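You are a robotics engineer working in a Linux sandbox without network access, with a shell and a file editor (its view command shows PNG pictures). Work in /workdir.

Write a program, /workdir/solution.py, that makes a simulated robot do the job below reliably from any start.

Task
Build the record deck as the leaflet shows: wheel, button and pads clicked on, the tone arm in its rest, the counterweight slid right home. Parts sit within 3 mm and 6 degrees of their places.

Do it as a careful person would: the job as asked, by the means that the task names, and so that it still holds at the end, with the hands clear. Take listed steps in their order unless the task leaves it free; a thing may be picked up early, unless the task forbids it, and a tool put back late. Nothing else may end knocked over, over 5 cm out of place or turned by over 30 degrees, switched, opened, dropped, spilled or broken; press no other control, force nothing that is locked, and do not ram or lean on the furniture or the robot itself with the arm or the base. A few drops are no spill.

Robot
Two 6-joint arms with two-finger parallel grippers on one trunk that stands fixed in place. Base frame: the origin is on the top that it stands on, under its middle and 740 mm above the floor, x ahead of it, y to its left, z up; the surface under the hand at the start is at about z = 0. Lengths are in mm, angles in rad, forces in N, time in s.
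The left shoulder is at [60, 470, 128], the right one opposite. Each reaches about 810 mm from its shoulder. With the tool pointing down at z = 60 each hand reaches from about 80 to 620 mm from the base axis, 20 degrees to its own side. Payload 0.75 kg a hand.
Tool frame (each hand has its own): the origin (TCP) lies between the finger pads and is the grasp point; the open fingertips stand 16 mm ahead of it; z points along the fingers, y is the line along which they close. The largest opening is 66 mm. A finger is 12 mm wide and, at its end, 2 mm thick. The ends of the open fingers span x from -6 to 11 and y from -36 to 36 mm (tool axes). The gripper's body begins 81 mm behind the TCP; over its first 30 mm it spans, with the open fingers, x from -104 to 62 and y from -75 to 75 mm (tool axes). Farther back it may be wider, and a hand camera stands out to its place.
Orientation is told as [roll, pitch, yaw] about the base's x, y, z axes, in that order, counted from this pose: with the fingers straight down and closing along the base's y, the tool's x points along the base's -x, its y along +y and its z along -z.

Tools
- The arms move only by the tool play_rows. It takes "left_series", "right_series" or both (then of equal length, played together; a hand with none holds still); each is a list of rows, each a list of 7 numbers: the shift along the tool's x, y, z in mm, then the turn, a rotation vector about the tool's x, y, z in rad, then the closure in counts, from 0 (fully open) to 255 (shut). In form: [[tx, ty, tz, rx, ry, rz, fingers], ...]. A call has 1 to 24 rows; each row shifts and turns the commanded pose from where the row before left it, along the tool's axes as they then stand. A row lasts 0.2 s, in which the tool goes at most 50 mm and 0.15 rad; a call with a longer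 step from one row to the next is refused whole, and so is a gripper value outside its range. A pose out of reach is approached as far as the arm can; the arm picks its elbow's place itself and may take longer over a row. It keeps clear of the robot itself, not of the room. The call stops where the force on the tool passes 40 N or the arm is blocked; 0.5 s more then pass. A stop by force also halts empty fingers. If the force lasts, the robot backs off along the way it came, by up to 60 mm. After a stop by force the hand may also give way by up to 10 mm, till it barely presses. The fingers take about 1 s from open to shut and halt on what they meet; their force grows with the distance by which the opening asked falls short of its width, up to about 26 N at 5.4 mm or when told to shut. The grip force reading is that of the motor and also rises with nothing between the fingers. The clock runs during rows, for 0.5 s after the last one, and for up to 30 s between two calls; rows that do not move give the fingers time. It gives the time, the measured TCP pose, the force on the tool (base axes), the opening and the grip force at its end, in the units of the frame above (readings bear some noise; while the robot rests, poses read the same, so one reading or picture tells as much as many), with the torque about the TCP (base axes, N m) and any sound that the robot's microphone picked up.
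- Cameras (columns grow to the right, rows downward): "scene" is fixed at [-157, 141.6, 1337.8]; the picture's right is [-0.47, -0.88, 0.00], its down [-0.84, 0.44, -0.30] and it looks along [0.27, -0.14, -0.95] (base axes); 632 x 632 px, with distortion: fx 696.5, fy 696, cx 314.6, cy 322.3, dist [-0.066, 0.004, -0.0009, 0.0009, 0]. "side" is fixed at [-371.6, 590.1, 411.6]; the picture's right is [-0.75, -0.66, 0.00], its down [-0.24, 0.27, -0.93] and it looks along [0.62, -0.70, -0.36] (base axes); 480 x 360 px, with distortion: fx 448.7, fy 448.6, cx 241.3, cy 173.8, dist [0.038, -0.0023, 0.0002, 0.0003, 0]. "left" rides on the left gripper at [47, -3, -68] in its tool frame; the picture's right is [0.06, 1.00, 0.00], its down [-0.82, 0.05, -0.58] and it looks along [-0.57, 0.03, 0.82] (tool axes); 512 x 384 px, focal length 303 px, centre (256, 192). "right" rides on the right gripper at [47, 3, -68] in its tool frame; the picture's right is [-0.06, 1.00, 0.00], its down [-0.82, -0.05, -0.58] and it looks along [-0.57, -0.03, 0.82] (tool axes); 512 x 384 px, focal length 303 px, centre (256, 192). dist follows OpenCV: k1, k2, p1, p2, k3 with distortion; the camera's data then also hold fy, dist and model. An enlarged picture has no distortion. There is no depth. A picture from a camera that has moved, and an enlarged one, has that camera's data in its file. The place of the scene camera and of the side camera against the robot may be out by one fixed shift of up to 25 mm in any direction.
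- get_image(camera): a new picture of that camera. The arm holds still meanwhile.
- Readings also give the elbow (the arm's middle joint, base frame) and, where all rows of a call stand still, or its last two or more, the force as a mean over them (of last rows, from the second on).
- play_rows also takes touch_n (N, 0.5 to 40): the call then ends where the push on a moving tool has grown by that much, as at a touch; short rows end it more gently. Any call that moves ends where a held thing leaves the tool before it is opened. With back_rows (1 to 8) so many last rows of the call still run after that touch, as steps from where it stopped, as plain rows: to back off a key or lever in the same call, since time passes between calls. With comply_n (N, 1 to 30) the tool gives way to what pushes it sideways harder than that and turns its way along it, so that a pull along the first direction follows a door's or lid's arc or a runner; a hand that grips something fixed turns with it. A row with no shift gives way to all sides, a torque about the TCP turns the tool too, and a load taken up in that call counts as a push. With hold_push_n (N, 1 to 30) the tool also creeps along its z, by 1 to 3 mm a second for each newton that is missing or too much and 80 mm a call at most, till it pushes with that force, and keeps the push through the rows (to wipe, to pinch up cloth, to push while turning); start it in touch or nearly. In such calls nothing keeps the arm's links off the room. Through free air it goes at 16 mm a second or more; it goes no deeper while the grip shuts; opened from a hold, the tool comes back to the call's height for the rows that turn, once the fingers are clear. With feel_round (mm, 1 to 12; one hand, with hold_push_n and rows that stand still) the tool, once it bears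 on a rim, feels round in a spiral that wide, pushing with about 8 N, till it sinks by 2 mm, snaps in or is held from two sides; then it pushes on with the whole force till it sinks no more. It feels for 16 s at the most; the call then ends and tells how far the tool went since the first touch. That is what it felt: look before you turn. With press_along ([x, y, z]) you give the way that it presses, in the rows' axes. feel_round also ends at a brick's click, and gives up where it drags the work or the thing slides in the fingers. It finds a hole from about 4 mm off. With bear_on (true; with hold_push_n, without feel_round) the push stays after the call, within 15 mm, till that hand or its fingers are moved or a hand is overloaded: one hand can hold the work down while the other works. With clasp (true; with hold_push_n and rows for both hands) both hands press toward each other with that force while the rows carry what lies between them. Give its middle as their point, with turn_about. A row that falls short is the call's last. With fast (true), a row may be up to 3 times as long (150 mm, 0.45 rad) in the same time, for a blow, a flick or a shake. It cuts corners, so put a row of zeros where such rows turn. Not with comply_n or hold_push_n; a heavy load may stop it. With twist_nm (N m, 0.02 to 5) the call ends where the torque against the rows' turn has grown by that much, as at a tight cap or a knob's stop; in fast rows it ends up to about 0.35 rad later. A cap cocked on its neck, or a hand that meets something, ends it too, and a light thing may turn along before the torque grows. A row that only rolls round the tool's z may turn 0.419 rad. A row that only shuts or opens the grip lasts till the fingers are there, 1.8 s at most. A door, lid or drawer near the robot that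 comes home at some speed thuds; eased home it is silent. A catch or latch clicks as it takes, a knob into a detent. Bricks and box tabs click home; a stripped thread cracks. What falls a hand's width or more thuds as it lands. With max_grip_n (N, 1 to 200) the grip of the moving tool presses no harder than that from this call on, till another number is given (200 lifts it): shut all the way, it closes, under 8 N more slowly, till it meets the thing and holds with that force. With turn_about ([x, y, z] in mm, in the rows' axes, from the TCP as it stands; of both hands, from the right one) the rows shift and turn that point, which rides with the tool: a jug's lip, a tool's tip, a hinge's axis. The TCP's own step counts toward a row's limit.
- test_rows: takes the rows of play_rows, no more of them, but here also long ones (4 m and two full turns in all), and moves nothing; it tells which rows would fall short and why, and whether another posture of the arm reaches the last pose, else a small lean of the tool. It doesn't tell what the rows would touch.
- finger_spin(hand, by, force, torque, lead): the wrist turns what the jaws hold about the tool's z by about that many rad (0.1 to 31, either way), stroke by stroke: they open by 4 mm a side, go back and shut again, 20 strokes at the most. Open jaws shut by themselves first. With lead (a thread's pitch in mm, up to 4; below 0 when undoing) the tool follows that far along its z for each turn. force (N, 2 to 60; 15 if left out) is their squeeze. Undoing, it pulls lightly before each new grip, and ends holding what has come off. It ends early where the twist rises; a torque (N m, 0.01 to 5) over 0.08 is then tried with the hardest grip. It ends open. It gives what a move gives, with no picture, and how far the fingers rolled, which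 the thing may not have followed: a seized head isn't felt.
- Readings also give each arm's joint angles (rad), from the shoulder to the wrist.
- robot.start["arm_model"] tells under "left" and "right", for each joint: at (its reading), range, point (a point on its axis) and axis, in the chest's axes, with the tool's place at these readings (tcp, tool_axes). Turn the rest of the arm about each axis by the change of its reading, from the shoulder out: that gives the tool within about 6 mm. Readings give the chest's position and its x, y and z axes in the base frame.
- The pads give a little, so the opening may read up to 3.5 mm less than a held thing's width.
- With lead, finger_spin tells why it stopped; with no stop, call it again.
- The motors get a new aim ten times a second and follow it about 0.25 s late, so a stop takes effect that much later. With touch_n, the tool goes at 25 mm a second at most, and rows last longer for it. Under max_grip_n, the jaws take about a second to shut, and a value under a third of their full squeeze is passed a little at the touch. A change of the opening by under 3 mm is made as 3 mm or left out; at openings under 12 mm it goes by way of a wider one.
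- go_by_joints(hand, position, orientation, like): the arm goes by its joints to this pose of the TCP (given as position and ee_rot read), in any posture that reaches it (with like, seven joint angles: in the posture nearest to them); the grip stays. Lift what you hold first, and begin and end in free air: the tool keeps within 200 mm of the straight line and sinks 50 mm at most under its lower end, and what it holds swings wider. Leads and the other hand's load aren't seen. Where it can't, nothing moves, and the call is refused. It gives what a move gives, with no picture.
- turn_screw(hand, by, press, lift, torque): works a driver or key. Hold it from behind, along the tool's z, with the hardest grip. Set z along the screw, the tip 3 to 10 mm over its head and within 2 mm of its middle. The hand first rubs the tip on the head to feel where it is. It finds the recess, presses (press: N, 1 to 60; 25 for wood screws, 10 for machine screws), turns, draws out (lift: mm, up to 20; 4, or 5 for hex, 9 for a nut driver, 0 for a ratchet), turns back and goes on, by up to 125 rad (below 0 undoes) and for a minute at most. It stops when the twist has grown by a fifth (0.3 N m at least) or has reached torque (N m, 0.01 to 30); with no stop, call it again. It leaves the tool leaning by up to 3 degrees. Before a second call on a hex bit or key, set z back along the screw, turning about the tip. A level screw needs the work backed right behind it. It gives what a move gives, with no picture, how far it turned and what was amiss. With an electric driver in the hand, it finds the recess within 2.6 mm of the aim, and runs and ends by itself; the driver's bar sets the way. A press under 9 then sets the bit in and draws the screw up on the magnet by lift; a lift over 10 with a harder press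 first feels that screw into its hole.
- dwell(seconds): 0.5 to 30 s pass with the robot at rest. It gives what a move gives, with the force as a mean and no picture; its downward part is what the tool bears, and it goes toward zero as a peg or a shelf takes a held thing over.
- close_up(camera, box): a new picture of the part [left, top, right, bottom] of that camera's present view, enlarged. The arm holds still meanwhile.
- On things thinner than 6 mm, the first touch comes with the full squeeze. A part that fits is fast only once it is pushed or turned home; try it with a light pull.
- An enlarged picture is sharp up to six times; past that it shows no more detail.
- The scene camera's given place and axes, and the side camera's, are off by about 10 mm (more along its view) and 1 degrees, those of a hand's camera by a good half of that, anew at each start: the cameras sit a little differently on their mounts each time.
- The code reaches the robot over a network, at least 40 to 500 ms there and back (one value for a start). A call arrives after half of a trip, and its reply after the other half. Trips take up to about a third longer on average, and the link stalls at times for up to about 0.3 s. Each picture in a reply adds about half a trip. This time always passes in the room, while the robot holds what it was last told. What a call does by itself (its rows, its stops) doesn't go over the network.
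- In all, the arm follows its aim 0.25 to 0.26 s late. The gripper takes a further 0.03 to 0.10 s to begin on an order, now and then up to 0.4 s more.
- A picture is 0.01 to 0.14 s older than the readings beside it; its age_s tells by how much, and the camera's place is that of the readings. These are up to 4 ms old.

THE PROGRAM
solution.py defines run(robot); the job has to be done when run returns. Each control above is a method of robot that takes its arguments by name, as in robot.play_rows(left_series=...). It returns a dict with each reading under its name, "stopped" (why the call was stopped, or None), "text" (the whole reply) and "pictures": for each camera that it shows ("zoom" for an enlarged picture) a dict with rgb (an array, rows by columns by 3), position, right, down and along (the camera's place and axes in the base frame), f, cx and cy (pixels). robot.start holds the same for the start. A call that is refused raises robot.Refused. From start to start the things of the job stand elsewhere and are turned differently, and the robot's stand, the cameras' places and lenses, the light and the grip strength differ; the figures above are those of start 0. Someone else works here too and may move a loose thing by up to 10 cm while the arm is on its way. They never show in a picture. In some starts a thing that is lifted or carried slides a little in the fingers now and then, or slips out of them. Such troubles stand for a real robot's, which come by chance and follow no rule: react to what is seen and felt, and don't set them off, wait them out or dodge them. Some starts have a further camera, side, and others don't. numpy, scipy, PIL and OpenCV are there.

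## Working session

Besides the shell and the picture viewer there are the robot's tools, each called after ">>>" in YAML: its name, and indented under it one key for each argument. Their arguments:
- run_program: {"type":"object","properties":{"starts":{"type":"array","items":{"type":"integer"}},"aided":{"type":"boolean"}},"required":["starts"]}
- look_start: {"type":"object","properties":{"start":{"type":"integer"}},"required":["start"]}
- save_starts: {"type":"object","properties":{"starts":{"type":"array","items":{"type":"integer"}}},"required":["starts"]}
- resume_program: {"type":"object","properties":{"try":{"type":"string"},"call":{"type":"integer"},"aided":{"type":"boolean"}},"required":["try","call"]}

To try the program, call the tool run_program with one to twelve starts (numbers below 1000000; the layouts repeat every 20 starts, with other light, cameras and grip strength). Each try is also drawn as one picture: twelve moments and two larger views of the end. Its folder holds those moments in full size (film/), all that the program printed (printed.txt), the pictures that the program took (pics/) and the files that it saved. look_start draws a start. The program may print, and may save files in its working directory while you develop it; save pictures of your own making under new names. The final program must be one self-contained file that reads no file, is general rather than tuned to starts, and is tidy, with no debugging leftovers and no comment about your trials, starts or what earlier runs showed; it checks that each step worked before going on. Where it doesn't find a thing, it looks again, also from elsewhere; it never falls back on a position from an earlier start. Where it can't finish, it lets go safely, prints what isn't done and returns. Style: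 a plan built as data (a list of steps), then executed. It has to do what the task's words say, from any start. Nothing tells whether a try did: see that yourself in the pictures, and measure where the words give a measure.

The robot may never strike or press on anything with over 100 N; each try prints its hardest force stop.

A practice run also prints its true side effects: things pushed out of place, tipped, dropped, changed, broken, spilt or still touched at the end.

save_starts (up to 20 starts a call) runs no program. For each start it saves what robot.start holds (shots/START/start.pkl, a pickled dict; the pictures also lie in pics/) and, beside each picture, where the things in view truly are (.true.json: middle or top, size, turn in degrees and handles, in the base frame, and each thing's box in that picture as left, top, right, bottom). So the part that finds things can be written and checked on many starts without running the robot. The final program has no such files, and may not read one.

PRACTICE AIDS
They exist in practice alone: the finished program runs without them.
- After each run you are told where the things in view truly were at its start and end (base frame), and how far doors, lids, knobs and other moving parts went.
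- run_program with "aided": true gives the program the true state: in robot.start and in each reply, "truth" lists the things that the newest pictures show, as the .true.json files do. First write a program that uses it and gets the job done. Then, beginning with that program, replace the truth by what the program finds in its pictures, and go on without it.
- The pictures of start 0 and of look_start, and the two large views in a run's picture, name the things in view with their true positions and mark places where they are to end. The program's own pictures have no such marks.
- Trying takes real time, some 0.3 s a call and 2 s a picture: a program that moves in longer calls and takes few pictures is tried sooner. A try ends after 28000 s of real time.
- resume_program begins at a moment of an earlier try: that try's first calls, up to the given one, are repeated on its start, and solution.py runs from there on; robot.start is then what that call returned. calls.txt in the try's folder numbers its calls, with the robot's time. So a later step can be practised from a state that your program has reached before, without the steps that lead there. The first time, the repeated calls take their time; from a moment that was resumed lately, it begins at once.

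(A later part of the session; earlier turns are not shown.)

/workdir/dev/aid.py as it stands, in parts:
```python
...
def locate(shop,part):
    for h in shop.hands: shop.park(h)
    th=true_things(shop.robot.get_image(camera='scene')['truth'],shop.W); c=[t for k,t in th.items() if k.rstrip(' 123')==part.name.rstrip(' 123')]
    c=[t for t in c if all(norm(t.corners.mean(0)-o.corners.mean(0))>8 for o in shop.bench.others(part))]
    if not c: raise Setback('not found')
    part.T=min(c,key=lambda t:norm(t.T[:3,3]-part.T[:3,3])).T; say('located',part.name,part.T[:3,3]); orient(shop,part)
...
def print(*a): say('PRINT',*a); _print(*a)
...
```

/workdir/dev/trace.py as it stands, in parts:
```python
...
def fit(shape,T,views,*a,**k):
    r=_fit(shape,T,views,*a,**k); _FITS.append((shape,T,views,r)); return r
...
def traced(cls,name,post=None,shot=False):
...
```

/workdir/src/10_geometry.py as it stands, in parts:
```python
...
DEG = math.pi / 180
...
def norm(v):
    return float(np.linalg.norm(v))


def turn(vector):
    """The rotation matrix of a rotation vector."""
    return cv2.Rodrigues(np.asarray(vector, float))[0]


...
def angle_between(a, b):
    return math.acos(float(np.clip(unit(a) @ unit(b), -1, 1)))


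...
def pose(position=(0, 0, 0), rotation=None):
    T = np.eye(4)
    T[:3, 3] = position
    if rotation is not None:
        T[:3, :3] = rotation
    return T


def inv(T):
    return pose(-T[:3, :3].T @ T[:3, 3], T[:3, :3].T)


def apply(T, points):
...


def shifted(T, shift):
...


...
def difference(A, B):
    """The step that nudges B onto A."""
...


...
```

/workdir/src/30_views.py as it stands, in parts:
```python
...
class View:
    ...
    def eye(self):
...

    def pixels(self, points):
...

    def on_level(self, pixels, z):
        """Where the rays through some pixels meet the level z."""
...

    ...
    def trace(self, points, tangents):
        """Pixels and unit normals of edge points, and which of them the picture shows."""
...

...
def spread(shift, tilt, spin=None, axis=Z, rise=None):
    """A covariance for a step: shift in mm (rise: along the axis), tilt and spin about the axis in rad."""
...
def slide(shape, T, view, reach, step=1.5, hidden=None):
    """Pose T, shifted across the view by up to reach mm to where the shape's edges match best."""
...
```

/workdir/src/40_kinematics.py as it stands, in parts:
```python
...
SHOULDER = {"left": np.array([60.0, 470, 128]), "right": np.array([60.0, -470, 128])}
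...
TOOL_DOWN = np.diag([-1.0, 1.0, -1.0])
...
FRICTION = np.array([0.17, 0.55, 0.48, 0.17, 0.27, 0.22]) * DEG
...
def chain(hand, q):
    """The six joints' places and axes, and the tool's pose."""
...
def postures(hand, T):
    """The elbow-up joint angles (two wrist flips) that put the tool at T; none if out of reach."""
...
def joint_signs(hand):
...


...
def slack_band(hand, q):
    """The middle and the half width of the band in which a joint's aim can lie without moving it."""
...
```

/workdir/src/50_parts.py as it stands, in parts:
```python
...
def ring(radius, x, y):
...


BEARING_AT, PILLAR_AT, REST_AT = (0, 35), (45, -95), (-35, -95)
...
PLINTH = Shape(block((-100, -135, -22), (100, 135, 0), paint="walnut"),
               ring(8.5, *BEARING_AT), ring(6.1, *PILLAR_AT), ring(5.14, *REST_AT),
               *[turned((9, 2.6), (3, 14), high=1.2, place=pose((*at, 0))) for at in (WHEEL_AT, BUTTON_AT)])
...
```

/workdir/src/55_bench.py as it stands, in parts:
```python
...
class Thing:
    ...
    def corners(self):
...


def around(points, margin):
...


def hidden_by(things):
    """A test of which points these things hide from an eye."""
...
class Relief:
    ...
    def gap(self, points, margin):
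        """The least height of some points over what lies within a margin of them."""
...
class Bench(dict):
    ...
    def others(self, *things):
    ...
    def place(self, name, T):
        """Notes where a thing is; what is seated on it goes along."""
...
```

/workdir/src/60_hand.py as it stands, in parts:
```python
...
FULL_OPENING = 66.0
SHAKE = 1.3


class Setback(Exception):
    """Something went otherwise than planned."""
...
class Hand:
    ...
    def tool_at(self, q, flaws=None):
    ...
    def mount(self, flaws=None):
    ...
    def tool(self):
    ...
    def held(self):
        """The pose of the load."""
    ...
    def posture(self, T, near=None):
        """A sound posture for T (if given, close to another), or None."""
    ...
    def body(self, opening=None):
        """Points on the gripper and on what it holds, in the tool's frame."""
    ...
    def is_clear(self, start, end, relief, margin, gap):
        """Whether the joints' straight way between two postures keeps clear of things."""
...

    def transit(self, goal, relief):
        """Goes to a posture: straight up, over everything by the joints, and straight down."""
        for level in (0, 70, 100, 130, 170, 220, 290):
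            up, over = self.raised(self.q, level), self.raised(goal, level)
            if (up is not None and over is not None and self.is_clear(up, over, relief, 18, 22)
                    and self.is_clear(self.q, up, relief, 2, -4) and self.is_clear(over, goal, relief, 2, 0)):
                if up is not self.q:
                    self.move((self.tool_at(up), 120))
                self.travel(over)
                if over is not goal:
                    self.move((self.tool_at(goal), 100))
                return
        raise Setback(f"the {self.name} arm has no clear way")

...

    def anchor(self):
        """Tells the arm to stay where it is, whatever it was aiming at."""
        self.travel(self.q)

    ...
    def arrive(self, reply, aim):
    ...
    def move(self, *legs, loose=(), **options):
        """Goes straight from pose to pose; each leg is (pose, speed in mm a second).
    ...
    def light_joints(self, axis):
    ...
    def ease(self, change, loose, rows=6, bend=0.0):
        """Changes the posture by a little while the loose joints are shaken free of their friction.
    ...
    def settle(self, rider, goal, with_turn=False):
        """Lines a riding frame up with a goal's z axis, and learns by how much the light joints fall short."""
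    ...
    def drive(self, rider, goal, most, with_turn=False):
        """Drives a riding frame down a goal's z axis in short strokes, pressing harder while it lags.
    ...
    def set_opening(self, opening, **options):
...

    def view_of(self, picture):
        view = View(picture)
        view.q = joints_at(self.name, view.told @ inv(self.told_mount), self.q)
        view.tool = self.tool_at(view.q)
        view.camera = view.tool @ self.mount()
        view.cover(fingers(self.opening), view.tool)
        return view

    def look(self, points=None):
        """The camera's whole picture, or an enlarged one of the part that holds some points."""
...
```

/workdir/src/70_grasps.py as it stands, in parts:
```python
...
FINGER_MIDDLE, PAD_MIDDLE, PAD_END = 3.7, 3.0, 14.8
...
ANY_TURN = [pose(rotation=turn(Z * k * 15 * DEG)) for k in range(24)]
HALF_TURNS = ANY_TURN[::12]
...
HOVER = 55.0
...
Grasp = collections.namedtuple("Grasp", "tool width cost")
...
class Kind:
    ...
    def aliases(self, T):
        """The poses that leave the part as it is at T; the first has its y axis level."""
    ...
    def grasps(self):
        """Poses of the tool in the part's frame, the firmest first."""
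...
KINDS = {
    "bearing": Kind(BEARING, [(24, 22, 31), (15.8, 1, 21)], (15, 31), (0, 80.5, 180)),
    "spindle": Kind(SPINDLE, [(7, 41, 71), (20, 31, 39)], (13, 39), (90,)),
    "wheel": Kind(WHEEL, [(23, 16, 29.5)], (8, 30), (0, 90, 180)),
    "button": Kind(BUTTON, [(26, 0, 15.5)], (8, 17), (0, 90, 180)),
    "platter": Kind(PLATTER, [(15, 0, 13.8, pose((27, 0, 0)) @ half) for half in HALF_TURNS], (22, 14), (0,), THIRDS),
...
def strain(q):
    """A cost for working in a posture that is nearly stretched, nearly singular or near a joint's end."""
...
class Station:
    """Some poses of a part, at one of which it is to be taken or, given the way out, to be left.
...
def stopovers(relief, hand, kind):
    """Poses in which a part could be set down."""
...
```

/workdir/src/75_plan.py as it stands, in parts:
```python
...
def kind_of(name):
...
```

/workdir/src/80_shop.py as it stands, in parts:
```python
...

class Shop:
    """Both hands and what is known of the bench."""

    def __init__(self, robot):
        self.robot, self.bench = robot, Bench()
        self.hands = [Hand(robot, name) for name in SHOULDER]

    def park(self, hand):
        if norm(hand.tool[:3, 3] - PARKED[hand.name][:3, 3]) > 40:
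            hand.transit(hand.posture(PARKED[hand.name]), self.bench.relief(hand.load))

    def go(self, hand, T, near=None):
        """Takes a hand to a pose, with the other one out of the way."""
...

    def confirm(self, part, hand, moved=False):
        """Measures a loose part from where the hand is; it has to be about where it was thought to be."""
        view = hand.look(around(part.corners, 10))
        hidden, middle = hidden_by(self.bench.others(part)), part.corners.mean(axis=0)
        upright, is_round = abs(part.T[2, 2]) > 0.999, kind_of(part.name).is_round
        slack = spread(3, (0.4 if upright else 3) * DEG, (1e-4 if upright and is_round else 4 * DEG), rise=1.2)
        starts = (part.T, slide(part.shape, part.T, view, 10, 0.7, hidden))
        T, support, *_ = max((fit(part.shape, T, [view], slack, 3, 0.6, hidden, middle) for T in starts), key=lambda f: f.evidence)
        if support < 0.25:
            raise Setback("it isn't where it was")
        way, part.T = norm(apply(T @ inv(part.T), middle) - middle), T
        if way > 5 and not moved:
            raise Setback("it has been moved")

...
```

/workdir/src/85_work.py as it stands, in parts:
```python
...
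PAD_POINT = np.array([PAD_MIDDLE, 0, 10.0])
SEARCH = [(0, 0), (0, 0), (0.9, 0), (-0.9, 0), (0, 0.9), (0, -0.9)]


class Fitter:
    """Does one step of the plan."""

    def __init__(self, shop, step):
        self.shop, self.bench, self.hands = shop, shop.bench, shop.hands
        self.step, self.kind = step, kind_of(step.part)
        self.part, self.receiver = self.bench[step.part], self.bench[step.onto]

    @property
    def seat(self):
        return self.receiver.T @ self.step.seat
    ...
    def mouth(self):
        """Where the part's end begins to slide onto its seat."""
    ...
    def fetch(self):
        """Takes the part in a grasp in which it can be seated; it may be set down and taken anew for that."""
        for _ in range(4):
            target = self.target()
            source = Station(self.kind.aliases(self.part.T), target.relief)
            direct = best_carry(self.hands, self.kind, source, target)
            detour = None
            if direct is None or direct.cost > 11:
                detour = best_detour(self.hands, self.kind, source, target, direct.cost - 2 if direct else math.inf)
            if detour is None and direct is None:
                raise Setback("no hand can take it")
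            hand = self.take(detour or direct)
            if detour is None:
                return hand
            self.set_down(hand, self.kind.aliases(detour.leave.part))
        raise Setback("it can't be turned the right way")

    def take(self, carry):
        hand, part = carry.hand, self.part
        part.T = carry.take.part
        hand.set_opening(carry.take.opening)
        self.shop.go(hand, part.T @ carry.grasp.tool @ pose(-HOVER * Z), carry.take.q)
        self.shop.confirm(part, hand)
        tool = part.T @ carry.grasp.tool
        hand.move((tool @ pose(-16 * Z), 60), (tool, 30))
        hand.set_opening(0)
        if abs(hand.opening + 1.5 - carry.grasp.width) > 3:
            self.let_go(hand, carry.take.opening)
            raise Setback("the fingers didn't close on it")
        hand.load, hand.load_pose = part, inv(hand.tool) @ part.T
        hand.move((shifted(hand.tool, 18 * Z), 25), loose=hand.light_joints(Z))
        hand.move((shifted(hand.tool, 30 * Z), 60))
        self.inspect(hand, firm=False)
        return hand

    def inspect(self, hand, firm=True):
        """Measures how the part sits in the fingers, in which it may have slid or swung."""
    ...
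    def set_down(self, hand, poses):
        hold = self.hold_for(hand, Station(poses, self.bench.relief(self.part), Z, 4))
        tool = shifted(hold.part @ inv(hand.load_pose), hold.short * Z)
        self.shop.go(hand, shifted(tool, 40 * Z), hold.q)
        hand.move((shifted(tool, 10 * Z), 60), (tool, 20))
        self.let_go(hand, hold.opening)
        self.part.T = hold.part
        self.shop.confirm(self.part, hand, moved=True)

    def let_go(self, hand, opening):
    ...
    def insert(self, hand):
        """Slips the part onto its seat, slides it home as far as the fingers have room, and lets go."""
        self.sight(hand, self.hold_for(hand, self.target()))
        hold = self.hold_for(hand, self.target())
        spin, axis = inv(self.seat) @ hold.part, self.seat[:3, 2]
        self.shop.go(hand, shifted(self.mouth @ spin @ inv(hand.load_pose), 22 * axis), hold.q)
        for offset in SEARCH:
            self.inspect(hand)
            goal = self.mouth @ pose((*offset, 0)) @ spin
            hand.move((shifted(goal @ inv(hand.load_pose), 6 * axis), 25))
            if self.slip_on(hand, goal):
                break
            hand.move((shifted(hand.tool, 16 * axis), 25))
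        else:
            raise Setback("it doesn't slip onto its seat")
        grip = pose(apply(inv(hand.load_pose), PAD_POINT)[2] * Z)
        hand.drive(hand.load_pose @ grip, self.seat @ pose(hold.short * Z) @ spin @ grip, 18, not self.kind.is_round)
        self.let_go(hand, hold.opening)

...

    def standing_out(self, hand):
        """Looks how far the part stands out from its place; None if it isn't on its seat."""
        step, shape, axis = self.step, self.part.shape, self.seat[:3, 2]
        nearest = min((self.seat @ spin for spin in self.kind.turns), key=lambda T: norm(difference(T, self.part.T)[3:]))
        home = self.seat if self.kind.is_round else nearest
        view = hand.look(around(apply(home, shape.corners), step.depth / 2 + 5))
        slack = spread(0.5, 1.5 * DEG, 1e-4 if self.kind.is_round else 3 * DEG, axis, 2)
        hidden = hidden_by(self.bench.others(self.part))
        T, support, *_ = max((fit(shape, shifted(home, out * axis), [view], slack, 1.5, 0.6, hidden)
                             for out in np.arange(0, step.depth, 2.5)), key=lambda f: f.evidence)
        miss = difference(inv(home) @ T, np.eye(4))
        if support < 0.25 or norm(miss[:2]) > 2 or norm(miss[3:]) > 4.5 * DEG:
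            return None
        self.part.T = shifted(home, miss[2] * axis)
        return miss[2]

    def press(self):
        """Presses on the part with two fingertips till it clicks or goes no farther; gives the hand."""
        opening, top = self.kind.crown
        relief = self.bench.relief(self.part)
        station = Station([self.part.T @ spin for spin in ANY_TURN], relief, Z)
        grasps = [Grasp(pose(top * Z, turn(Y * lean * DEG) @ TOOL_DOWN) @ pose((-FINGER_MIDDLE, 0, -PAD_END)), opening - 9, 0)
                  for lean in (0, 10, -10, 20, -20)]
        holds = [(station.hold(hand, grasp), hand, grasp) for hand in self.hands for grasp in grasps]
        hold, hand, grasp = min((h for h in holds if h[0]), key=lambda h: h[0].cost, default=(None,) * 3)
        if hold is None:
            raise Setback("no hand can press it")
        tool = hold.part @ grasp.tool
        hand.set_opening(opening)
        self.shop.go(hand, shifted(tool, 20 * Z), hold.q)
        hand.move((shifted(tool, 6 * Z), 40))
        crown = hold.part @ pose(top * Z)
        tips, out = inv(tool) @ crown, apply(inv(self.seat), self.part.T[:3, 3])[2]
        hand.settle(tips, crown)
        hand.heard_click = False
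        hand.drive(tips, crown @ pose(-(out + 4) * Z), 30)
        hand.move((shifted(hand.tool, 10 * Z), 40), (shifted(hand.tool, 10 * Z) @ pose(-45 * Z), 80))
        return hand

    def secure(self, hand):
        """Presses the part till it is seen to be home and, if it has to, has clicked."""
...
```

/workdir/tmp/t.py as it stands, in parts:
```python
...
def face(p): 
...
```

View /workdir/tmp/m.png

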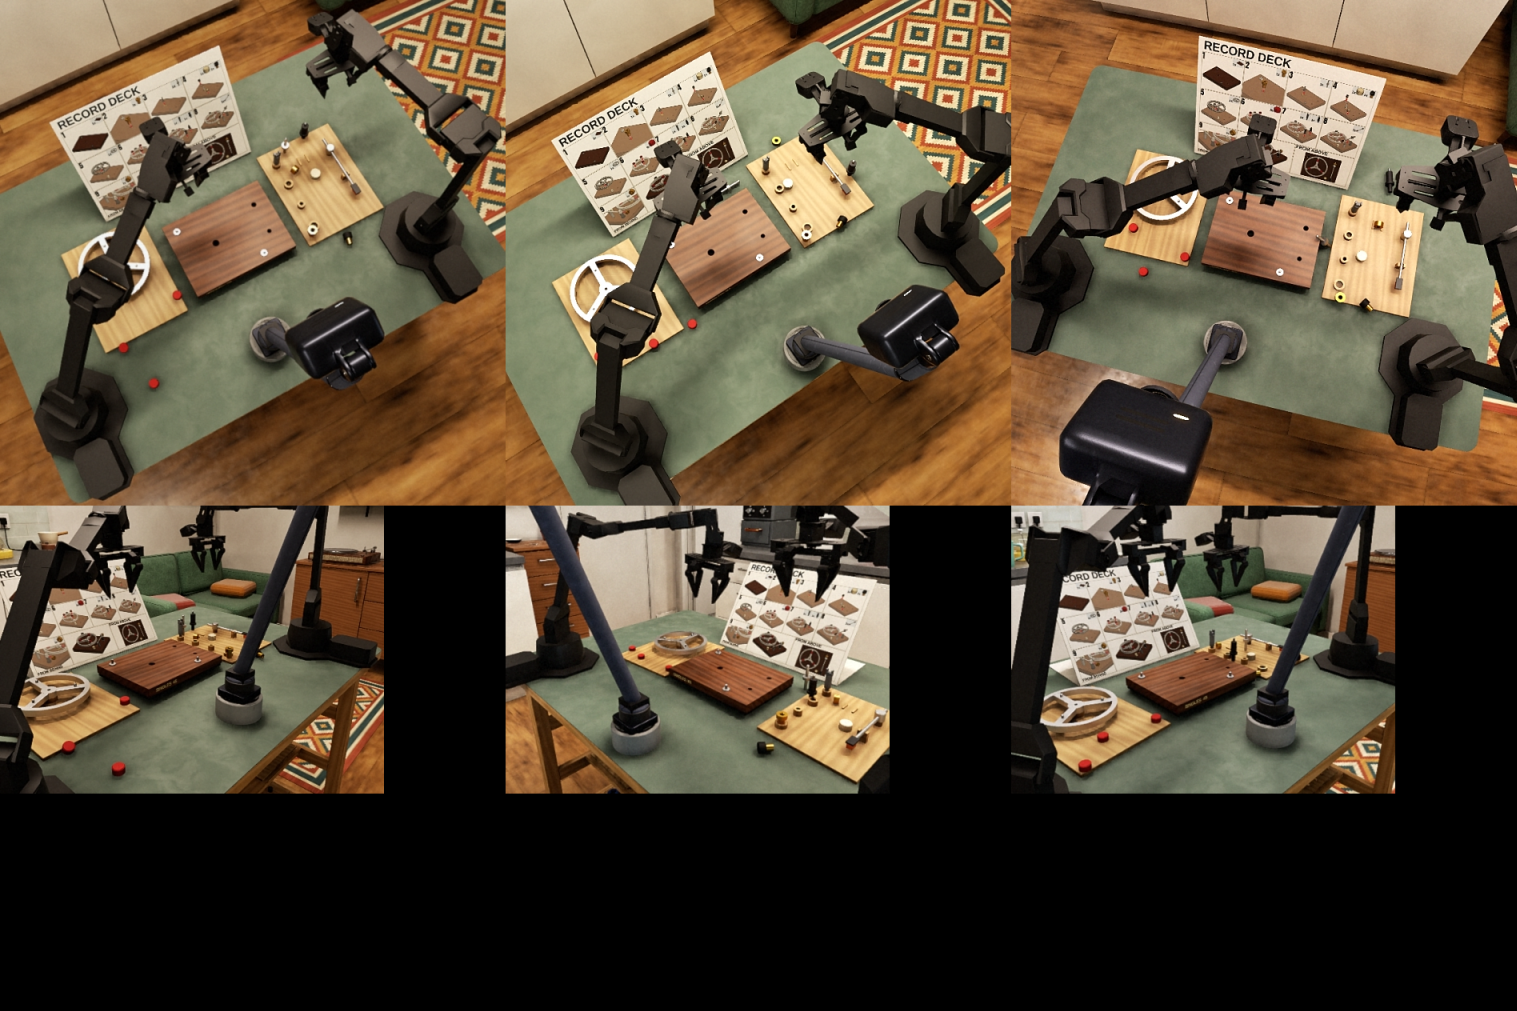

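```bash
cd /workdir; for s in 0 13; do grep -n -A22 '== weight' runs/030_start$s/log.txt | cut -c1-420; done; cat dev/plan1.py dev/strokes.py
```

```text
118:== weight clock 525.1
119- confirm #321 s0.64 d(4.2 0.2 3.0 0.2 -0.2 0.3) v58  !! it has been moved
120-take #321  right cost 10.4 lean 105 w23 op35 short0 tool(-11.7 0.0 8.0) !! it has been moved
121-PRINT weight: it has been moved
122-located weight [ 361. -268.   20.]
123- confirm #328 s0.64 d(4.1 0.5 1.9 0.2 -0.2 0.3) v59  
124- inspect #333 s0.68 h0 d(0.8 -0.6 -0.6 -0.2 -0.2 -0.2) v60 open 21.2 
125-take #333  right cost 10.2 lean 105 w23 op35 short0 tool(-9.3 0.0 10.6) 
126-refit #336 s0.45 d(2.1 2.2 0.0 0.0 0.0 -0.1) v62  
127-inspect #339 s0.64 h0 d(0.0 0.0 -0.0 0.0 -0.0 -0.0) v63 open 21.2 
128- settle #346  (1.6 -0.8 5.4) (1.7 -0.8 5.2) (2.0 -0.7 4.9) (2.3 -0.8 4.6) (2.4 -1.5 4.2) (2.5 -1.0 3.7) 
129- inspect #349 s0.59 h0 d(0.0 -0.0 -0.0 0.0 0.0 0.0) v64 open 21.2 
130-slip_on #349  True (-1.2 -0.5 -1.6) (-0.3 -1.4 -2.6) F(2.2 1.9 1.4) 
131-drive #355  (-1.7 -0.1 19.3) (-1.4 -0.6 18.2)3 (1.8 -0.1 9.7)6 (-0.2 -0.5 4.9) (-0.4 -0.5 0.7) (0.3 -0.7 0.2) F(2.6 0.6 0.0) 
132-let go at (-0.2 -1.0 0.2) rot(-1.9 3.6 11.6) F(2.6 0.6 0.0)
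133-standing_out #358 s0.78 d(0.3 -0.7 0.6 -0.0 -0.6 0.5) v65 0.3 
134-PRINT seated ['button', 'rest', 'pillar', 'tone arm', 'weight']
135-calls 359 real 751.2057592868805 cpu 72.948372868
131:== weight clock 603.6
132- confirm #368 s0.72 d(-0.9 -1.3 1.4 -0.3 0.1 -0.4) v67  
133- inspect #373 s0.61 h0 d(0.1 0.7 -0.9 0.1 -0.1 0.0) v68 open 21.4 
134-take #373  right cost 8.1 lean 75 w23 op41 short0 tool(9.3 0.0 5.4) 
135-refit #376 s0.62 d(0.3 -0.3 -0.0 0.0 -0.0 -0.0) v70  
136-inspect #378 s0.60 h1 d(-0.0 1.4 -2.5 -0.0 -2.8 -1.6) v71 open 21.4 
137- settle #382  (-0.6 1.1 6.4) (-0.4 0.4 6.4) (-0.2 0.3 6.6) 
138- inspect #385 s0.61 h0 d(0.0 -0.0 0.0 0.0 -0.0 -0.0) v72 open 21.4 
139-slip_on #385  True (-0.9 0.7 -0.3) (0.2 -1.2 -3.8) F(-1.3 -1.4 -1.2) 
140-drive #393  (0.1 0.3 16.8) (1.3 -1.0 13.6) (2.0 -0.9 12.0)2 (1.9 -0.9 11.3)5 (3.2 -0.8 9.2)9 (3.5 0.3 7.7)10 (3.9 0.9 4.9)13 (3.7 0.9 0.0)13 F(10.7 0.5 0.0) 
141-let go at (-2.2 -3.5 0.1) rot(4.6 -12.2 -157.4) F(10.7 0.5 0.0)
142-standing_out #396 s0.73 d(2.6 -2.3 0.1 -0.0 -0.2 0.3) v73 None 
143-PRINT weight: it isn't on its seat
144-located weight [323.3 -77.6  84. ]
145- confirm #404 s0.84 d(-1.8 0.2 0.7 0.0 -0.1 0.1) v74  
146- inspect #409 s0.47 h0 d(-0.1 -0.8 -1.2 0.9 -2.9 -1.5) v75 open 21.1 
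147-take #409  right cost 7.8 lean 120 w23 op41 short0 tool(-2.2 0.0 8.2) 
148-refit #413 s0.07 d(-1.7 -1.2 -0.0 -0.0 -0.0 0.0) v77  !! the tone arm isn't where it was
149-PRINT weight: the tone arm isn't where it was
150-inspect #417 s0.46 h1 d(-0.4 -0.0 -0.9 0.1 -5.1 0.1) v78 open 21.1 
151-set_down #417   !! it can't be brought there as it is held
152-recover failed it can't be brought there as it is held
153-PRINT seated ['bearing', 'button', 'rest', 'pillar', 'tone arm']
exec(open('/workdir/dev/lib.py').read()); exec(open('/workdir/dev/world.py').read())
class R: pass
for s in map(int,sys.argv[1:]):
    r=R(); r.start=pickle.load(open(f'shots/{s}/start.pkl','rb')); hands=[Hand(r,n) for n in('left','right')]
    th=true_things(load_truth(s)); out=[]; t0=time.time()
    for st in PLAN:
        t=th[st.part]; k=kind_of(st.part); seat=th[st.onto].T@st.seat; rel=Relief([x for x in th.values() if x is not t])
        tg=Station([seat@S for S in k.turns],rel,seat[:3,2],min(10,st.depth-6) if seat[2,2]>.9 else 0)
        for it in range(3):
            so=Station(k.aliases(t.T),rel); c=best_carry(hands,k,so,tg)
            d=best_detour(hands,k,so,tg,c.cost-2 if c else math.inf) if c is None or c.cost>10 else None
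            c=d or c
            out.append(st.part[:4]+('*' if d else '')+(' NONE' if c is None else ' %s%.0f(%.0f,%.0f) l%.0f'%(c.hand.name[0],c.cost,c.take.cost,c.leave.cost,angle_between(c.grasp.tool[:3,2],-Z)/DEG)+(' s%d'%c.leave.short if c.leave.short else '')))
            if not d: break
            t.T=d.leave.part; out[-1]+=' at %s tilt %.0f'%(t.T[:3,3].round(),angle_between(t.T[:3,2],Z)/DEG)
        t.T=seat
    print(s,'%.0fs'%(time.time()-t0),'|'.join(out),flush=True)
# strokes.py RUN a b : per call joint lead torques, implied force
exec(open('/workdir/dev/lib.py').read())
np.set_printoptions(precision=1)
d=glob.glob('/workdir/runs/'+sys.argv[1]+'*')[0]; a,b=int(sys.argv[2]),int(sys.argv[3])
log=pickle.load(open(d+'/calls.pkl','rb')); aim={}; prev={}
for i,(name,kw,r) in enumerate(log,1):
    if name=='go_by_joints': h=kw['hand']; aim[h]=pose(kw['position'],Rotation.from_euler('xyz',kw['orientation']).as_matrix()@TOOL_DOWN)
    elif name=='play_rows':
        h='left' if 'left_series' in kw else 'right'
        if h not in aim: continue
        for row in kw[h+'_series']: aim[h]=aim[h]@pose(row[:3],turn(row[3:6]))
    else: continue
    T=told_pose(r,h); q=joints_at(h,T,told_joints(r,h))
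    if r['stopped']: aim[h]=T
    if a<=i<=b:
        qa=joints_at(h,aim[h],q); mid,half=slack_band(h,q); tau=(qa-q-mid)*STIFFNESS
        J=jacobian(h,q).copy(); J[:3]/=1000
        w=np.r_[r[h+'_ft_force'],r[h+'_wrist_torque']]; tr=-J.T@w
        rad=np.array([np.cos(q[0]),np.sin(q[0]),0]); B=np.array([rad,np.cross(Z,rad),Z])
        W=np.diag(1/np.array([1,3,2,.15,.15,.3])); F=np.linalg.lstsq(W@J[:3].T,-W@tau,rcond=None)[0]
        print(i,h[0],'dq',(q-prev.get(h,q))/DEG*10,'tau',tau,'read',tr,'F',B@F,'Fread',B@w[:3])
    prev[h]=q
```

```bash
cd /workdir; python3 - <<'E'
import json
for t in json.load(open('/workdir/shots/0/pics/000_scene.true.json'))['things']:
    print({k:v for k,v in t.items() if k!='box'})
print([k for k in json.load(open('/workdir/shots/0/pics/000_scene.true.json'))])
exec(open('/workdir/dev/lib.py').read())
for g in KINDS['platter'].grasps[:12]: print(g.tool[:3,3].round(1), round(angle_between(g.tool[:3,2],-Z)/DEG), g.tool[:3,0].round(2), round(g.cost,2))
print(postures('right',pose((340,-470,250),TOOL_DOWN))[0]/DEG)
E
```

```text
{'name': 'brass bearing', 'centre': [186.0, -220.0, 24.0], 'size': [24.0, 23.0, 31.0], 'yaw': -107.0, 'tilt': 0, 'foot_top_z': [8.0, 39.0]}
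{'name': 'platter spindle', 'centre': [419.0, -274.0, 45.0], 'size': [20.0, 20.0, 73.0], 'yaw': -104.0, 'tilt': 0, 'foot_top_z': [8.0, 81.0]}
{'name': 'spoked platter', 'centre': [340.0, 250.0, 31.0], 'size': [176.0, 176.0, 21.0], 'yaw': -90.0, 'tilt': 0, 'foot_top_z': [20.0, 41.0]}
{'name': 'arm pillar', 'centre': [434.0, -340.0, 44.0], 'size': [24.0, 24.0, 72.0], 'yaw': 39.0, 'tilt': 0, 'foot_top_z': [8.0, 80.0]}
{'name': 'arm rest', 'centre': [395.0, -235.0, 44.0], 'size': [17.0, 16.0, 72.0], 'yaw': -90.0, 'tilt': 0, 'foot_top_z': [8.0, 80.0]}
{'name': 'silver tone arm', 'centre': [306.0, -375.0, 30.0], 'size': [22.0, 176.0, 23.0], 'yaw': -90.0, 'tilt': 0, 'foot_top_z': [19.0, 42.0]}
{'name': 'counterweight', 'centre': [357.0, -269.0, 19.0], 'size': [22.0, 12.0, 22.0], 'yaw': 109.0, 'tilt': 0, 'foot_top_z': [8.0, 30.0]}
{'name': 'drive wheel', 'centre': [131.0, -294.0, 12.0], 'size': [23.0, 23.0, 30.0], 'yaw': 165.0, 'tilt': 90, 'foot_top_z': [0.0, 23.0]}
{'name': 'cream start button', 'centre': [322.0, -310.0, 17.0], 'size': [26.0, 26.0, 17.0], 'yaw': -84.0, 'tilt': 0, 'foot_top_z': [8.0, 25.0]}
{'name': 'red record pad', 'centre': [151.0, 316.0, 10.0], 'size': [22.0, 22.0, 12.0], 'yaw': 73.0, 'tilt': 28, 'foot_top_z': [-2.0, 22.0]}
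{'name': 'red record pad', 'centre': [42.0, 289.0, 6.0], 'size': [22.0, 22.0, 12.0], 'yaw': -117.0, 'tilt': 0, 'foot_top_z': [0.0, 12.0]}
{'name': 'red record pad', 'centre': [204.0, 147.0, 14.0], 'size': [22.0, 22.0, 12.0], 'yaw': -2.0, 'tilt': 0, 'foot_top_z': [8.0, 20.0]}
{'name': 'record deck plinth', 'centre': [270.0, -30.0, 26.0], 'size': [270.0, 200.0, 52.0], 'yaw': -90.0, 'tilt': 0, 'foot_top_z': [0.0, 52.0]}
{'name': 'leaflet', 'centre': [562.0, 11.0, 133.0], 'size': [420.0, 193.0, 265.0], 'yaw': -90.0, 'tilt': 0, 'foot_top_z': [0.0, 265.0]}
{'name': 'parts board', 'centre': [300.0, -310.0, 17.0], 'size': [220.0, 280.0, 34.0], 'yaw': -90.0, 'tilt': 0, 'foot_top_z': [0.0, 34.0]}
{'name': 'parts board', 'centre': [300.0, 250.0, 14.0], 'size': [220.0, 280.0, 28.0], 'yaw': -90.0, 'tilt': 0, 'foot_top_z': [0.0, 28.0]}
['time_s', 'things']
[30.1  0.  11. ] 24 [-0.91  0.    0.41] 2.85
[30.1  0.   6.4] 24 [-0.91  0.    0.41] 2.85
[30.1  0.   4.1] 24 [-0.91  0.    0.41] 2.86
[29.8  0.  12.9] 12 [-0.98  0.   -0.21] 2.87
[32.1  0.   6.4] 24 [-0.91  0.    0.41] 2.93
[24.6  0.  13.5] 24 [ 0.91 -0.   -0.41] 2.94
[31.1  0.  11.9] 12 [-0.98  0.    0.21] 2.94
[30.   0.   8.1] 0 [-1.  0.  0.] 2.94
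[31.1  0.   9.6] 12 [-0.98  0.    0.21] 2.94
[31.1  0.   7.3] 12 [-0.98  0.    0.21] 2.94
[28.7  0.  13.2] 12 [-0.98  0.   -0.21] 2.95
[24.6  0.   8.9] 24 [ 0.91 -0.   -0.41] 2.96
[  0.    -14.88  101.693   0.     93.187   0.   ]
```

```bash
cd /workdir; cp -r src src_bak_ctx5; python3 - <<'E'
import re
def sub(path,old,new,count=1):
    s=open(path).read(); assert s.count(old)>=1,(path,old); open(path,'w').write(s.replace(old,new,count))
p='src/60_hand.py'
s=open(p).read()
a=s.index('    def transit(self'); b=s.index('    def anchor(self')
s=s[:a]+'''    def exits(self, q, relief, gap):
        """The postures to which the hand can rise from q, by their levels."""
        raised = {level: self.raised(q, level) for level in LEVELS}
        return {level: up for level, up in raised.items() if up is not None and self.is_clear(q, up, relief, 2, gap)}

    def route(self, goal, relief):
        """Postures that lead over everything from above the hand to above a goal, with the arm drawn in if need be."""
        def is_free(start, end):
            return self.is_clear(start, end, relief, 18, 22)
        ups, overs = self.exits(self.q, relief, -4), self.exits(goal, relief, 0)
        for level in LEVELS:
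            if level in ups and level in overs and is_free(ups[level], overs[level]):
                return [ups[level], overs[level]]
        first, last = (np.r_[q[0], DRAWN_IN] for q in (self.q, goal))
        up = next((q for q in ups.values() if is_free(q, first)), None)
        over = next((q for q in overs.values() if is_free(last, q)), None)
        if up is None or over is None or not is_free(first, last):
            raise Setback(f"the {self.name} arm has no clear way")
        return [up, first, last, over]

    def transit(self, goal, relief):
        """Goes to a posture: straight up, over everything by the joints, and straight down."""
        up, *onward = self.route(goal, relief)
        if up is not self.q:
            self.move((self.tool_at(up), 120))
        for q in onward:
            self.travel(q)
        if onward[-1] is not goal:
            self.move((self.tool_at(goal), 100))

    def travel(self, q):
        """Goes by the joints to these readings, by halves where the robot finds the way too roundabout."""
        middle, half = slack_band(self.name, q)
        ahead = q + middle + half * np.clip((q - self.q) / FRICTION, -1, 1)
        aim = chain(self.name, ahead)[2]
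        try:
            reply = self.robot.go_by_joints(
                hand=self.name, position=aim[:3, 3].tolist(),
                orientation=Rotation.from_matrix(aim[:3, :3] @ TOOL_DOWN).as_euler("xyz").tolist(),
                like=np.insert(ahead * joint_signs(self.name), 2, 0).tolist())
        except self.robot.Refused as why:
            if abs(q - self.q).max() < 20 * DEG:
                raise Setback(f"the {self.name} arm won't go there ({why})")
            self.travel((self.q + q) / 2)
            self.travel(q)
        else:
            self.arrive(reply, aim)

'''+s[b:]
s=s.replace('SHAKE = 1.3\n','SHAKE = 1.3\nLEVELS = (0, 70, 100, 130, 170, 220, 290)\nDRAWN_IN = np.array([-22, 100, 0, 102, 0]) * DEG\n')
open(p,'w').write(s)

p='src/80_shop.py'
s=open(p).read()
a=s.index('    def confirm(self')
s=s[:a]+'''    def confirm(self, part, hand):
        """Measures a loose part from where the hand is; it has to be about where it was thought to be."""
        view = hand.look(around(part.corners, 10))
        hidden, middle = hidden_by(self.bench.others(part)), part.corners.mean(axis=0)
        upright, is_round = abs(part.T[2, 2]) > 0.999, kind_of(part.name).is_round
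        slack = spread(3, (0.4 if upright else 3) * DEG, (1e-4 if upright and is_round else 4 * DEG), rise=1.2)
        starts = (part.T, slide(part.shape, part.T, view, 10, 0.7, hidden))
        best = max((fit(part.shape, T, [view], slack, 3, 0.6, hidden, middle) for T in starts), key=lambda f: f.evidence)
        if best.support < 0.3:
            raise Setback("it isn't where it was")
        part.T = best.T

    def refit(self, thing, views, about, *ignored):
        """Measures anew where a piece of the deck is; the rest of the deck is taken to have shifted with it."""
        hidden = hidden_by(self.bench.others(thing, *ignored))
        slack = spread(1.5, 1e-4, YAW_DOUBT.get(thing.name, 1e-4), rise=0.02)
        best = fit(thing.shape, thing.T, views, slack, 2, 0.8, hidden, about)
        if best.support < 0.4:
            way = slide(thing.shape, thing.T, views[0], 15, 1.0, hidden)[:3, 3] - thing.T[:3, 3]
            level = views[0].on_level(views[0].pixels(about + way), about[2]) - about
            best = max(best, fit(thing.shape, shifted(thing.T, level), views, slack, 3, 0.8, hidden, about + level),
                       key=lambda f: f.evidence)
        if best.support < 0.2:
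            raise Setback(f"the {thing.name} isn't where it was")
        self.bench.place("plinth", shifted(self.bench["plinth"].T, best.T[:3, 3] - thing.T[:3, 3]))
        self.bench.place(thing.name, best.T)
'''
s=s.replace('\n\n\nclass Shop','\nYAW_DOUBT = {"plinth": 0.6 * DEG, "platter": 2 * DEG, "tone arm": 0.6 * DEG}\n\n\nclass Shop')
open(p,'w').write(s)

p='src/85_work.py'
sub(p,'''        self.shop.confirm(part, hand)
        tool = part.T @ carry.grasp.tool
        hand.move(''','''        self.shop.confirm(part, hand)
        if Station([part.T], self.bench.relief(part)).hold(hand, carry.grasp) is None:
            return None
        tool = part.T @ carry.grasp.tool
        hand.move(''')
sub(p,'''            if detour is None:
                return hand
            self.set_down(hand, self.kind.aliases(detour.leave.part))''','''            if hand and detour is None:
                return hand
            if hand:
                self.set_down(hand, self.kind.aliases(detour.leave.part))''')
sub(p,'''    def take(self, carry):
''','''    def take(self, carry):
        """Gives the hand that has taken the part, or None if a close look shows that the grasp won't do."""
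''')
sub(p,'for _ in range(4):\n            target','for _ in range(5):\n            target')
sub(p,'self.shop.confirm(self.part, hand, moved=True)','self.shop.confirm(self.part, hand)')
sub(p,'''        grip = pose(apply(inv(hand.load_pose), PAD_POINT)[2] * Z)
        hand.drive(hand.load_pose @ grip, self.seat @ pose(hold.short * Z) @ spin @ grip, 18, not self.kind.is_round)
''','''        self.is_on = True
        grip, force = pose(apply(inv(hand.load_pose), PAD_POINT)[2] * Z), 18 if axis[2] > 0.9 else 7
        hand.drive(hand.load_pose @ grip, self.seat @ pose(hold.short * Z) @ spin @ grip, force, not self.kind.is_round)
''')
sub(p,'''        self.part, self.receiver = self.bench[step.part], self.bench[step.onto]
''','''        self.part, self.receiver = self.bench[step.part], self.bench[step.onto]
        self.is_on = False
''')
s=open(p).read()
a=s.index('    def standing_out(self')
s=s[:a]+'''    def standing_out(self, hand):
        """Looks how far the part stands out from its place; None if it isn't on its seat."""
        step, shape, axis = self.step, self.part.shape, self.seat[:3, 2]
        view = hand.look(around(apply(self.seat, shape.corners), step.depth / 2 + 10))
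        if axis[2] < 0.9:
            self.shop.refit(self.receiver, [view], self.receiver.T[:3, 3], self.part)
        nearest = min((self.seat @ spin for spin in self.kind.turns), key=lambda T: norm(difference(T, self.part.T)[3:]))
        home = self.seat if self.kind.is_round else nearest
        slack = spread(0.5, 1.5 * DEG, 1e-4 if self.kind.is_round else 3 * DEG, axis, 2)
        hidden = hidden_by(self.bench.others(self.part))
        T, support, *_ = max((fit(shape, shifted(home, out * axis), [view], slack, 1.5, 0.6, hidden)
                             for out in np.arange(0, step.depth, 2.5)), key=lambda f: f.evidence)
        miss = difference(inv(home) @ T, np.eye(4))
        if support < 0.25 or norm(miss[:2]) > 2 or norm(miss[3:]) > 4.5 * DEG:
            return None
        self.part.T = shifted(home, miss[2] * axis)
        return miss[2]

    def approach(self, poses, grasps, relief):
        """Brings a hand with empty fingers above the best of some grasps; gives the hand, the pose and the grasp."""
        station = Station(poses, relief, Z)
        holds = [(station.hold(hand, grasp), hand, grasp) for hand in self.hands for grasp in grasps]
        hold, hand, grasp = min((h for h in holds if h[0]), key=lambda h: h[0].cost + h[2].cost, default=(None,) * 3)
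        if hold is None:
            raise Setback("no hand can press it")
        hand.set_opening(hold.opening)
        self.shop.go(hand, hold.part @ grasp.tool @ pose(-HOVER * Z), hold.q)
        return hand, hold.part, grasp

    def press(self, out):
        """Presses on the part with two fingertips till it clicks or goes no farther; gives the hand."""
        opening, top = self.kind.crown
        grasps = [Grasp(fingertips_at(top * Z, lean), opening - 9, abs(lean)) for lean in PRESS_LEANS]
        spins = ANY_TURN if self.kind.is_round else self.kind.turns
        hand, part, grasp = self.approach([self.part.T @ spin for spin in spins], grasps, self.bench.relief(self.part))
        tool, crown = part @ grasp.tool, part @ pose(top * Z)
        hand.move((shifted(tool, 14 * Z), 80), (shifted(tool, 6 * Z), 40))
        hand.settle(inv(tool) @ crown, crown)
        hand.heard_click = False
        hand.drive(inv(tool) @ crown, crown @ pose(-(out + 4) * Z), 30)
        hand.move((shifted(hand.tool, 10 * Z), 40), (shifted(hand.tool, 10 * Z) @ pose(-45 * Z), 80))
        return hand

    def squeeze(self, out):
        """Pinches the weight and the tone arm's hub together, so that nothing pushes the deck; gives the hand."""
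        width = min(FULL_OPENING - 9, 34 + 1.5 * out)
        middle = self.receiver.T @ pose((6 + max(out / 4, out + 17 - width / 2), 0, 13.3), turn(Z * math.pi / 2))
        grasps = [Grasp(fingertips_at((0, 0, 0), lean), width, abs(lean)) for lean in PRESS_LEANS]
        relief = self.bench.relief(self.part, self.receiver)
        hand, middle, grasp = self.approach([middle @ half for half in HALF_TURNS], grasps, relief)
        tool = middle @ grasp.tool
        hand.move((tool @ pose(-16 * Z), 60), (tool, 25))
        hand.set_opening(0)
        hand.ease(np.zeros(6), hand.light_joints(Z))
        self.let_go(hand, width + 9)
        return hand

    def secure(self, hand):
        """Presses the part till it is seen to be home and, if it has to, has clicked."""
        for presses in range(4):
            self.clicked |= hand.heard_click
            out = self.standing_out(hand)
            if out is None:
                self.is_on = False
                raise Setback("it isn't on its seat")
            if out < (2.2 if presses else 0.9) and (self.clicked or not self.step.clicks):
                self.bench.seated[self.step.part] = self.step.onto
                return
            if presses < 3:
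                hand = self.press(out) if self.kind.crown else self.squeeze(out)
        raise Setback("it doesn't go home")

    def recover(self, keep):
        """Draws the hands back after a setback. Gives the hand that keeps the part, or finds the part anew."""
        for hand in self.hands:
            hand.anchor()
            if hand.load and hand.opening < 3:
                hand.load = None
            if hand.load and not self.is_on:
                near_seat = norm(hand.held[:3, 3] - self.mouth[:3, 3]) < 12
                way = self.seat[:3, 2] if near_seat else Z
                hand.move((shifted(hand.tool, 20 * way), 20), loose=hand.light_joints(way))
                self.inspect(hand)
                if keep:
                    return hand
                relief = self.bench.relief(self.part)
                self.set_down(hand, [A for T in stopovers(relief, hand, self.kind) for A in self.kind.aliases(T)])
            elif hand.load or self.bench.relief().gap(apply(hand.tool, hand.body()), 18) < 20:
                self.let_go(hand, hand.opening + 10 * bool(hand.load))
        if self.is_on:
            return self.shop.face(self.mouth[:3, 3])
        self.shop.locate(self.part)
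        return None

    def run(self, attempts=6):
        """Tells whether the step got done."""
        hand = None
        for attempt in range(attempts):
            try:
                if attempt:
                    hand = self.recover(keep=attempt % 2 == 1)
                if not self.is_on:
                    hand = hand or self.fetch()
                    hand.heard_click = self.clicked = False
                    self.insert(hand)
                self.secure(hand)
                return True
            except Setback as why:
                print(f"{self.step.part}: {why}")
        return False
'''
s=s.replace('        self.is_on = False\n\n    @property','        self.is_on = self.clicked = False\n\n    @property')
s=s.replace('''

class Fitter:''','''PRESS_LEANS = np.array([0, 10, -10, 20, -20]) * DEG


def fingertips_at(point, lean):
    return pose(point, turn(Y * lean) @ TOOL_DOWN) @ pose((-FINGER_MIDDLE, 0, -PAD_END))


class Fitter:''',1).replace('(0, -0.9)]\nPRESS','(0, -0.9)]\nPRESS')
open(p,'w').write(s)

p='src/80_shop.py'
sub(p,'''    def confirm(self''','''    def face(self, point, distance=190):
        """Takes the nearer hand, opened wide, to where its camera looks down on a point; gives that hand."""
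        relief = self.bench.relief()
        for hand in sorted(self.hands, key=lambda hand: norm(point - SHOULDER[hand.name])):
            for lean, yaw, farther in itertools.product((-15, 5, 25, -35), (0, 40, -40, 90, -90), (0, 40)):
                T = hand.viewpoint(point, yaw * DEG, lean * DEG, distance + farther)
                q = hand.posture(T)
                if q is not None and strain(q) < 2 and hand.is_clear(q, q, relief, 18, 22):
                    hand.set_opening(FULL_OPENING)
                    self.go(hand, T)
                    return hand
        raise Setback("no hand can look there")

    def confirm(self''')
p='src/60_hand.py'
sub(p,'''    def view_of(self''','''    def viewpoint(self, point, yaw, lean, distance):
        """The tool's pose at which the camera looks at a point; yaw counts from the arm's own direction."""
        x, y, _ = point - SHOULDER[self.name]
        R = turn(Z * (math.atan2(y, x) + yaw)) @ turn(-Y * lean) @ TOOL_DOWN
        return pose(point - R @ apply(self.mount(), distance * Z), R)

    def view_of(self''')
sub('src/50_parts.py','ring(6.1, *PILLAR_AT), ring(5.14, *REST_AT)','ring(6.1, *PILLAR_AT), ring(5.14, *REST_AT)')
E
sed -n 1,14p src/85_work.py; grep -n "press" dev/trace.py
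```

```text
# ---------------------------------------------------------------- putting one part in its place

PAD_POINT = np.array([PAD_MIDDLE, 0, 10.0])
SEARCH = [(0, 0), (0, 0), (0.9, 0), (-0.9, 0), (0, 0.9), (0, -0.9)]
PRESS_LEANS = np.array([0, 10, -10, 20, -20]) * DEG


def fingertips_at(point, lean):
    return pose(point, turn(Y * lean) @ TOOL_DOWN) @ pose((-FINGER_MIDDLE, 0, -PAD_END))


class Fitter:
    """Does one step of the plan."""

3:np.set_printoptions(precision=1,suppress=True,linewidth=200)
53:traced(Fitter,'set_down'); traced(Fitter,'press')
```

```bash
cd /workdir; python3 - <<'E'
def sub(path,old,new,count=1):
    s=open(path).read(); assert s.count(old)>=1,(path,old); open(path,'w').write(s.replace(old,new,count))
sub('src/85_work.py','spins = ANY_TURN if self.kind.is_round else self.kind.turns','spins = HALF_TURNS if self.kind.turns is HALF_TURNS else ANY_TURN')
sub('dev/trace.py',"traced(Fitter,'press')","traced(Fitter,'press'); traced(Fitter,'squeeze'); traced(Shop,'face')")
import cv2
print(cv2.imread('tmp/mo21.png').shape)
cv2.imwrite('tmp/m.png',cv2.resize(cv2.imread('tmp/mo24.png'),None,fx=.75,fy=.75,interpolation=cv2.INTER_AREA))
E
```

```text
(1240, 2120, 3)
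```

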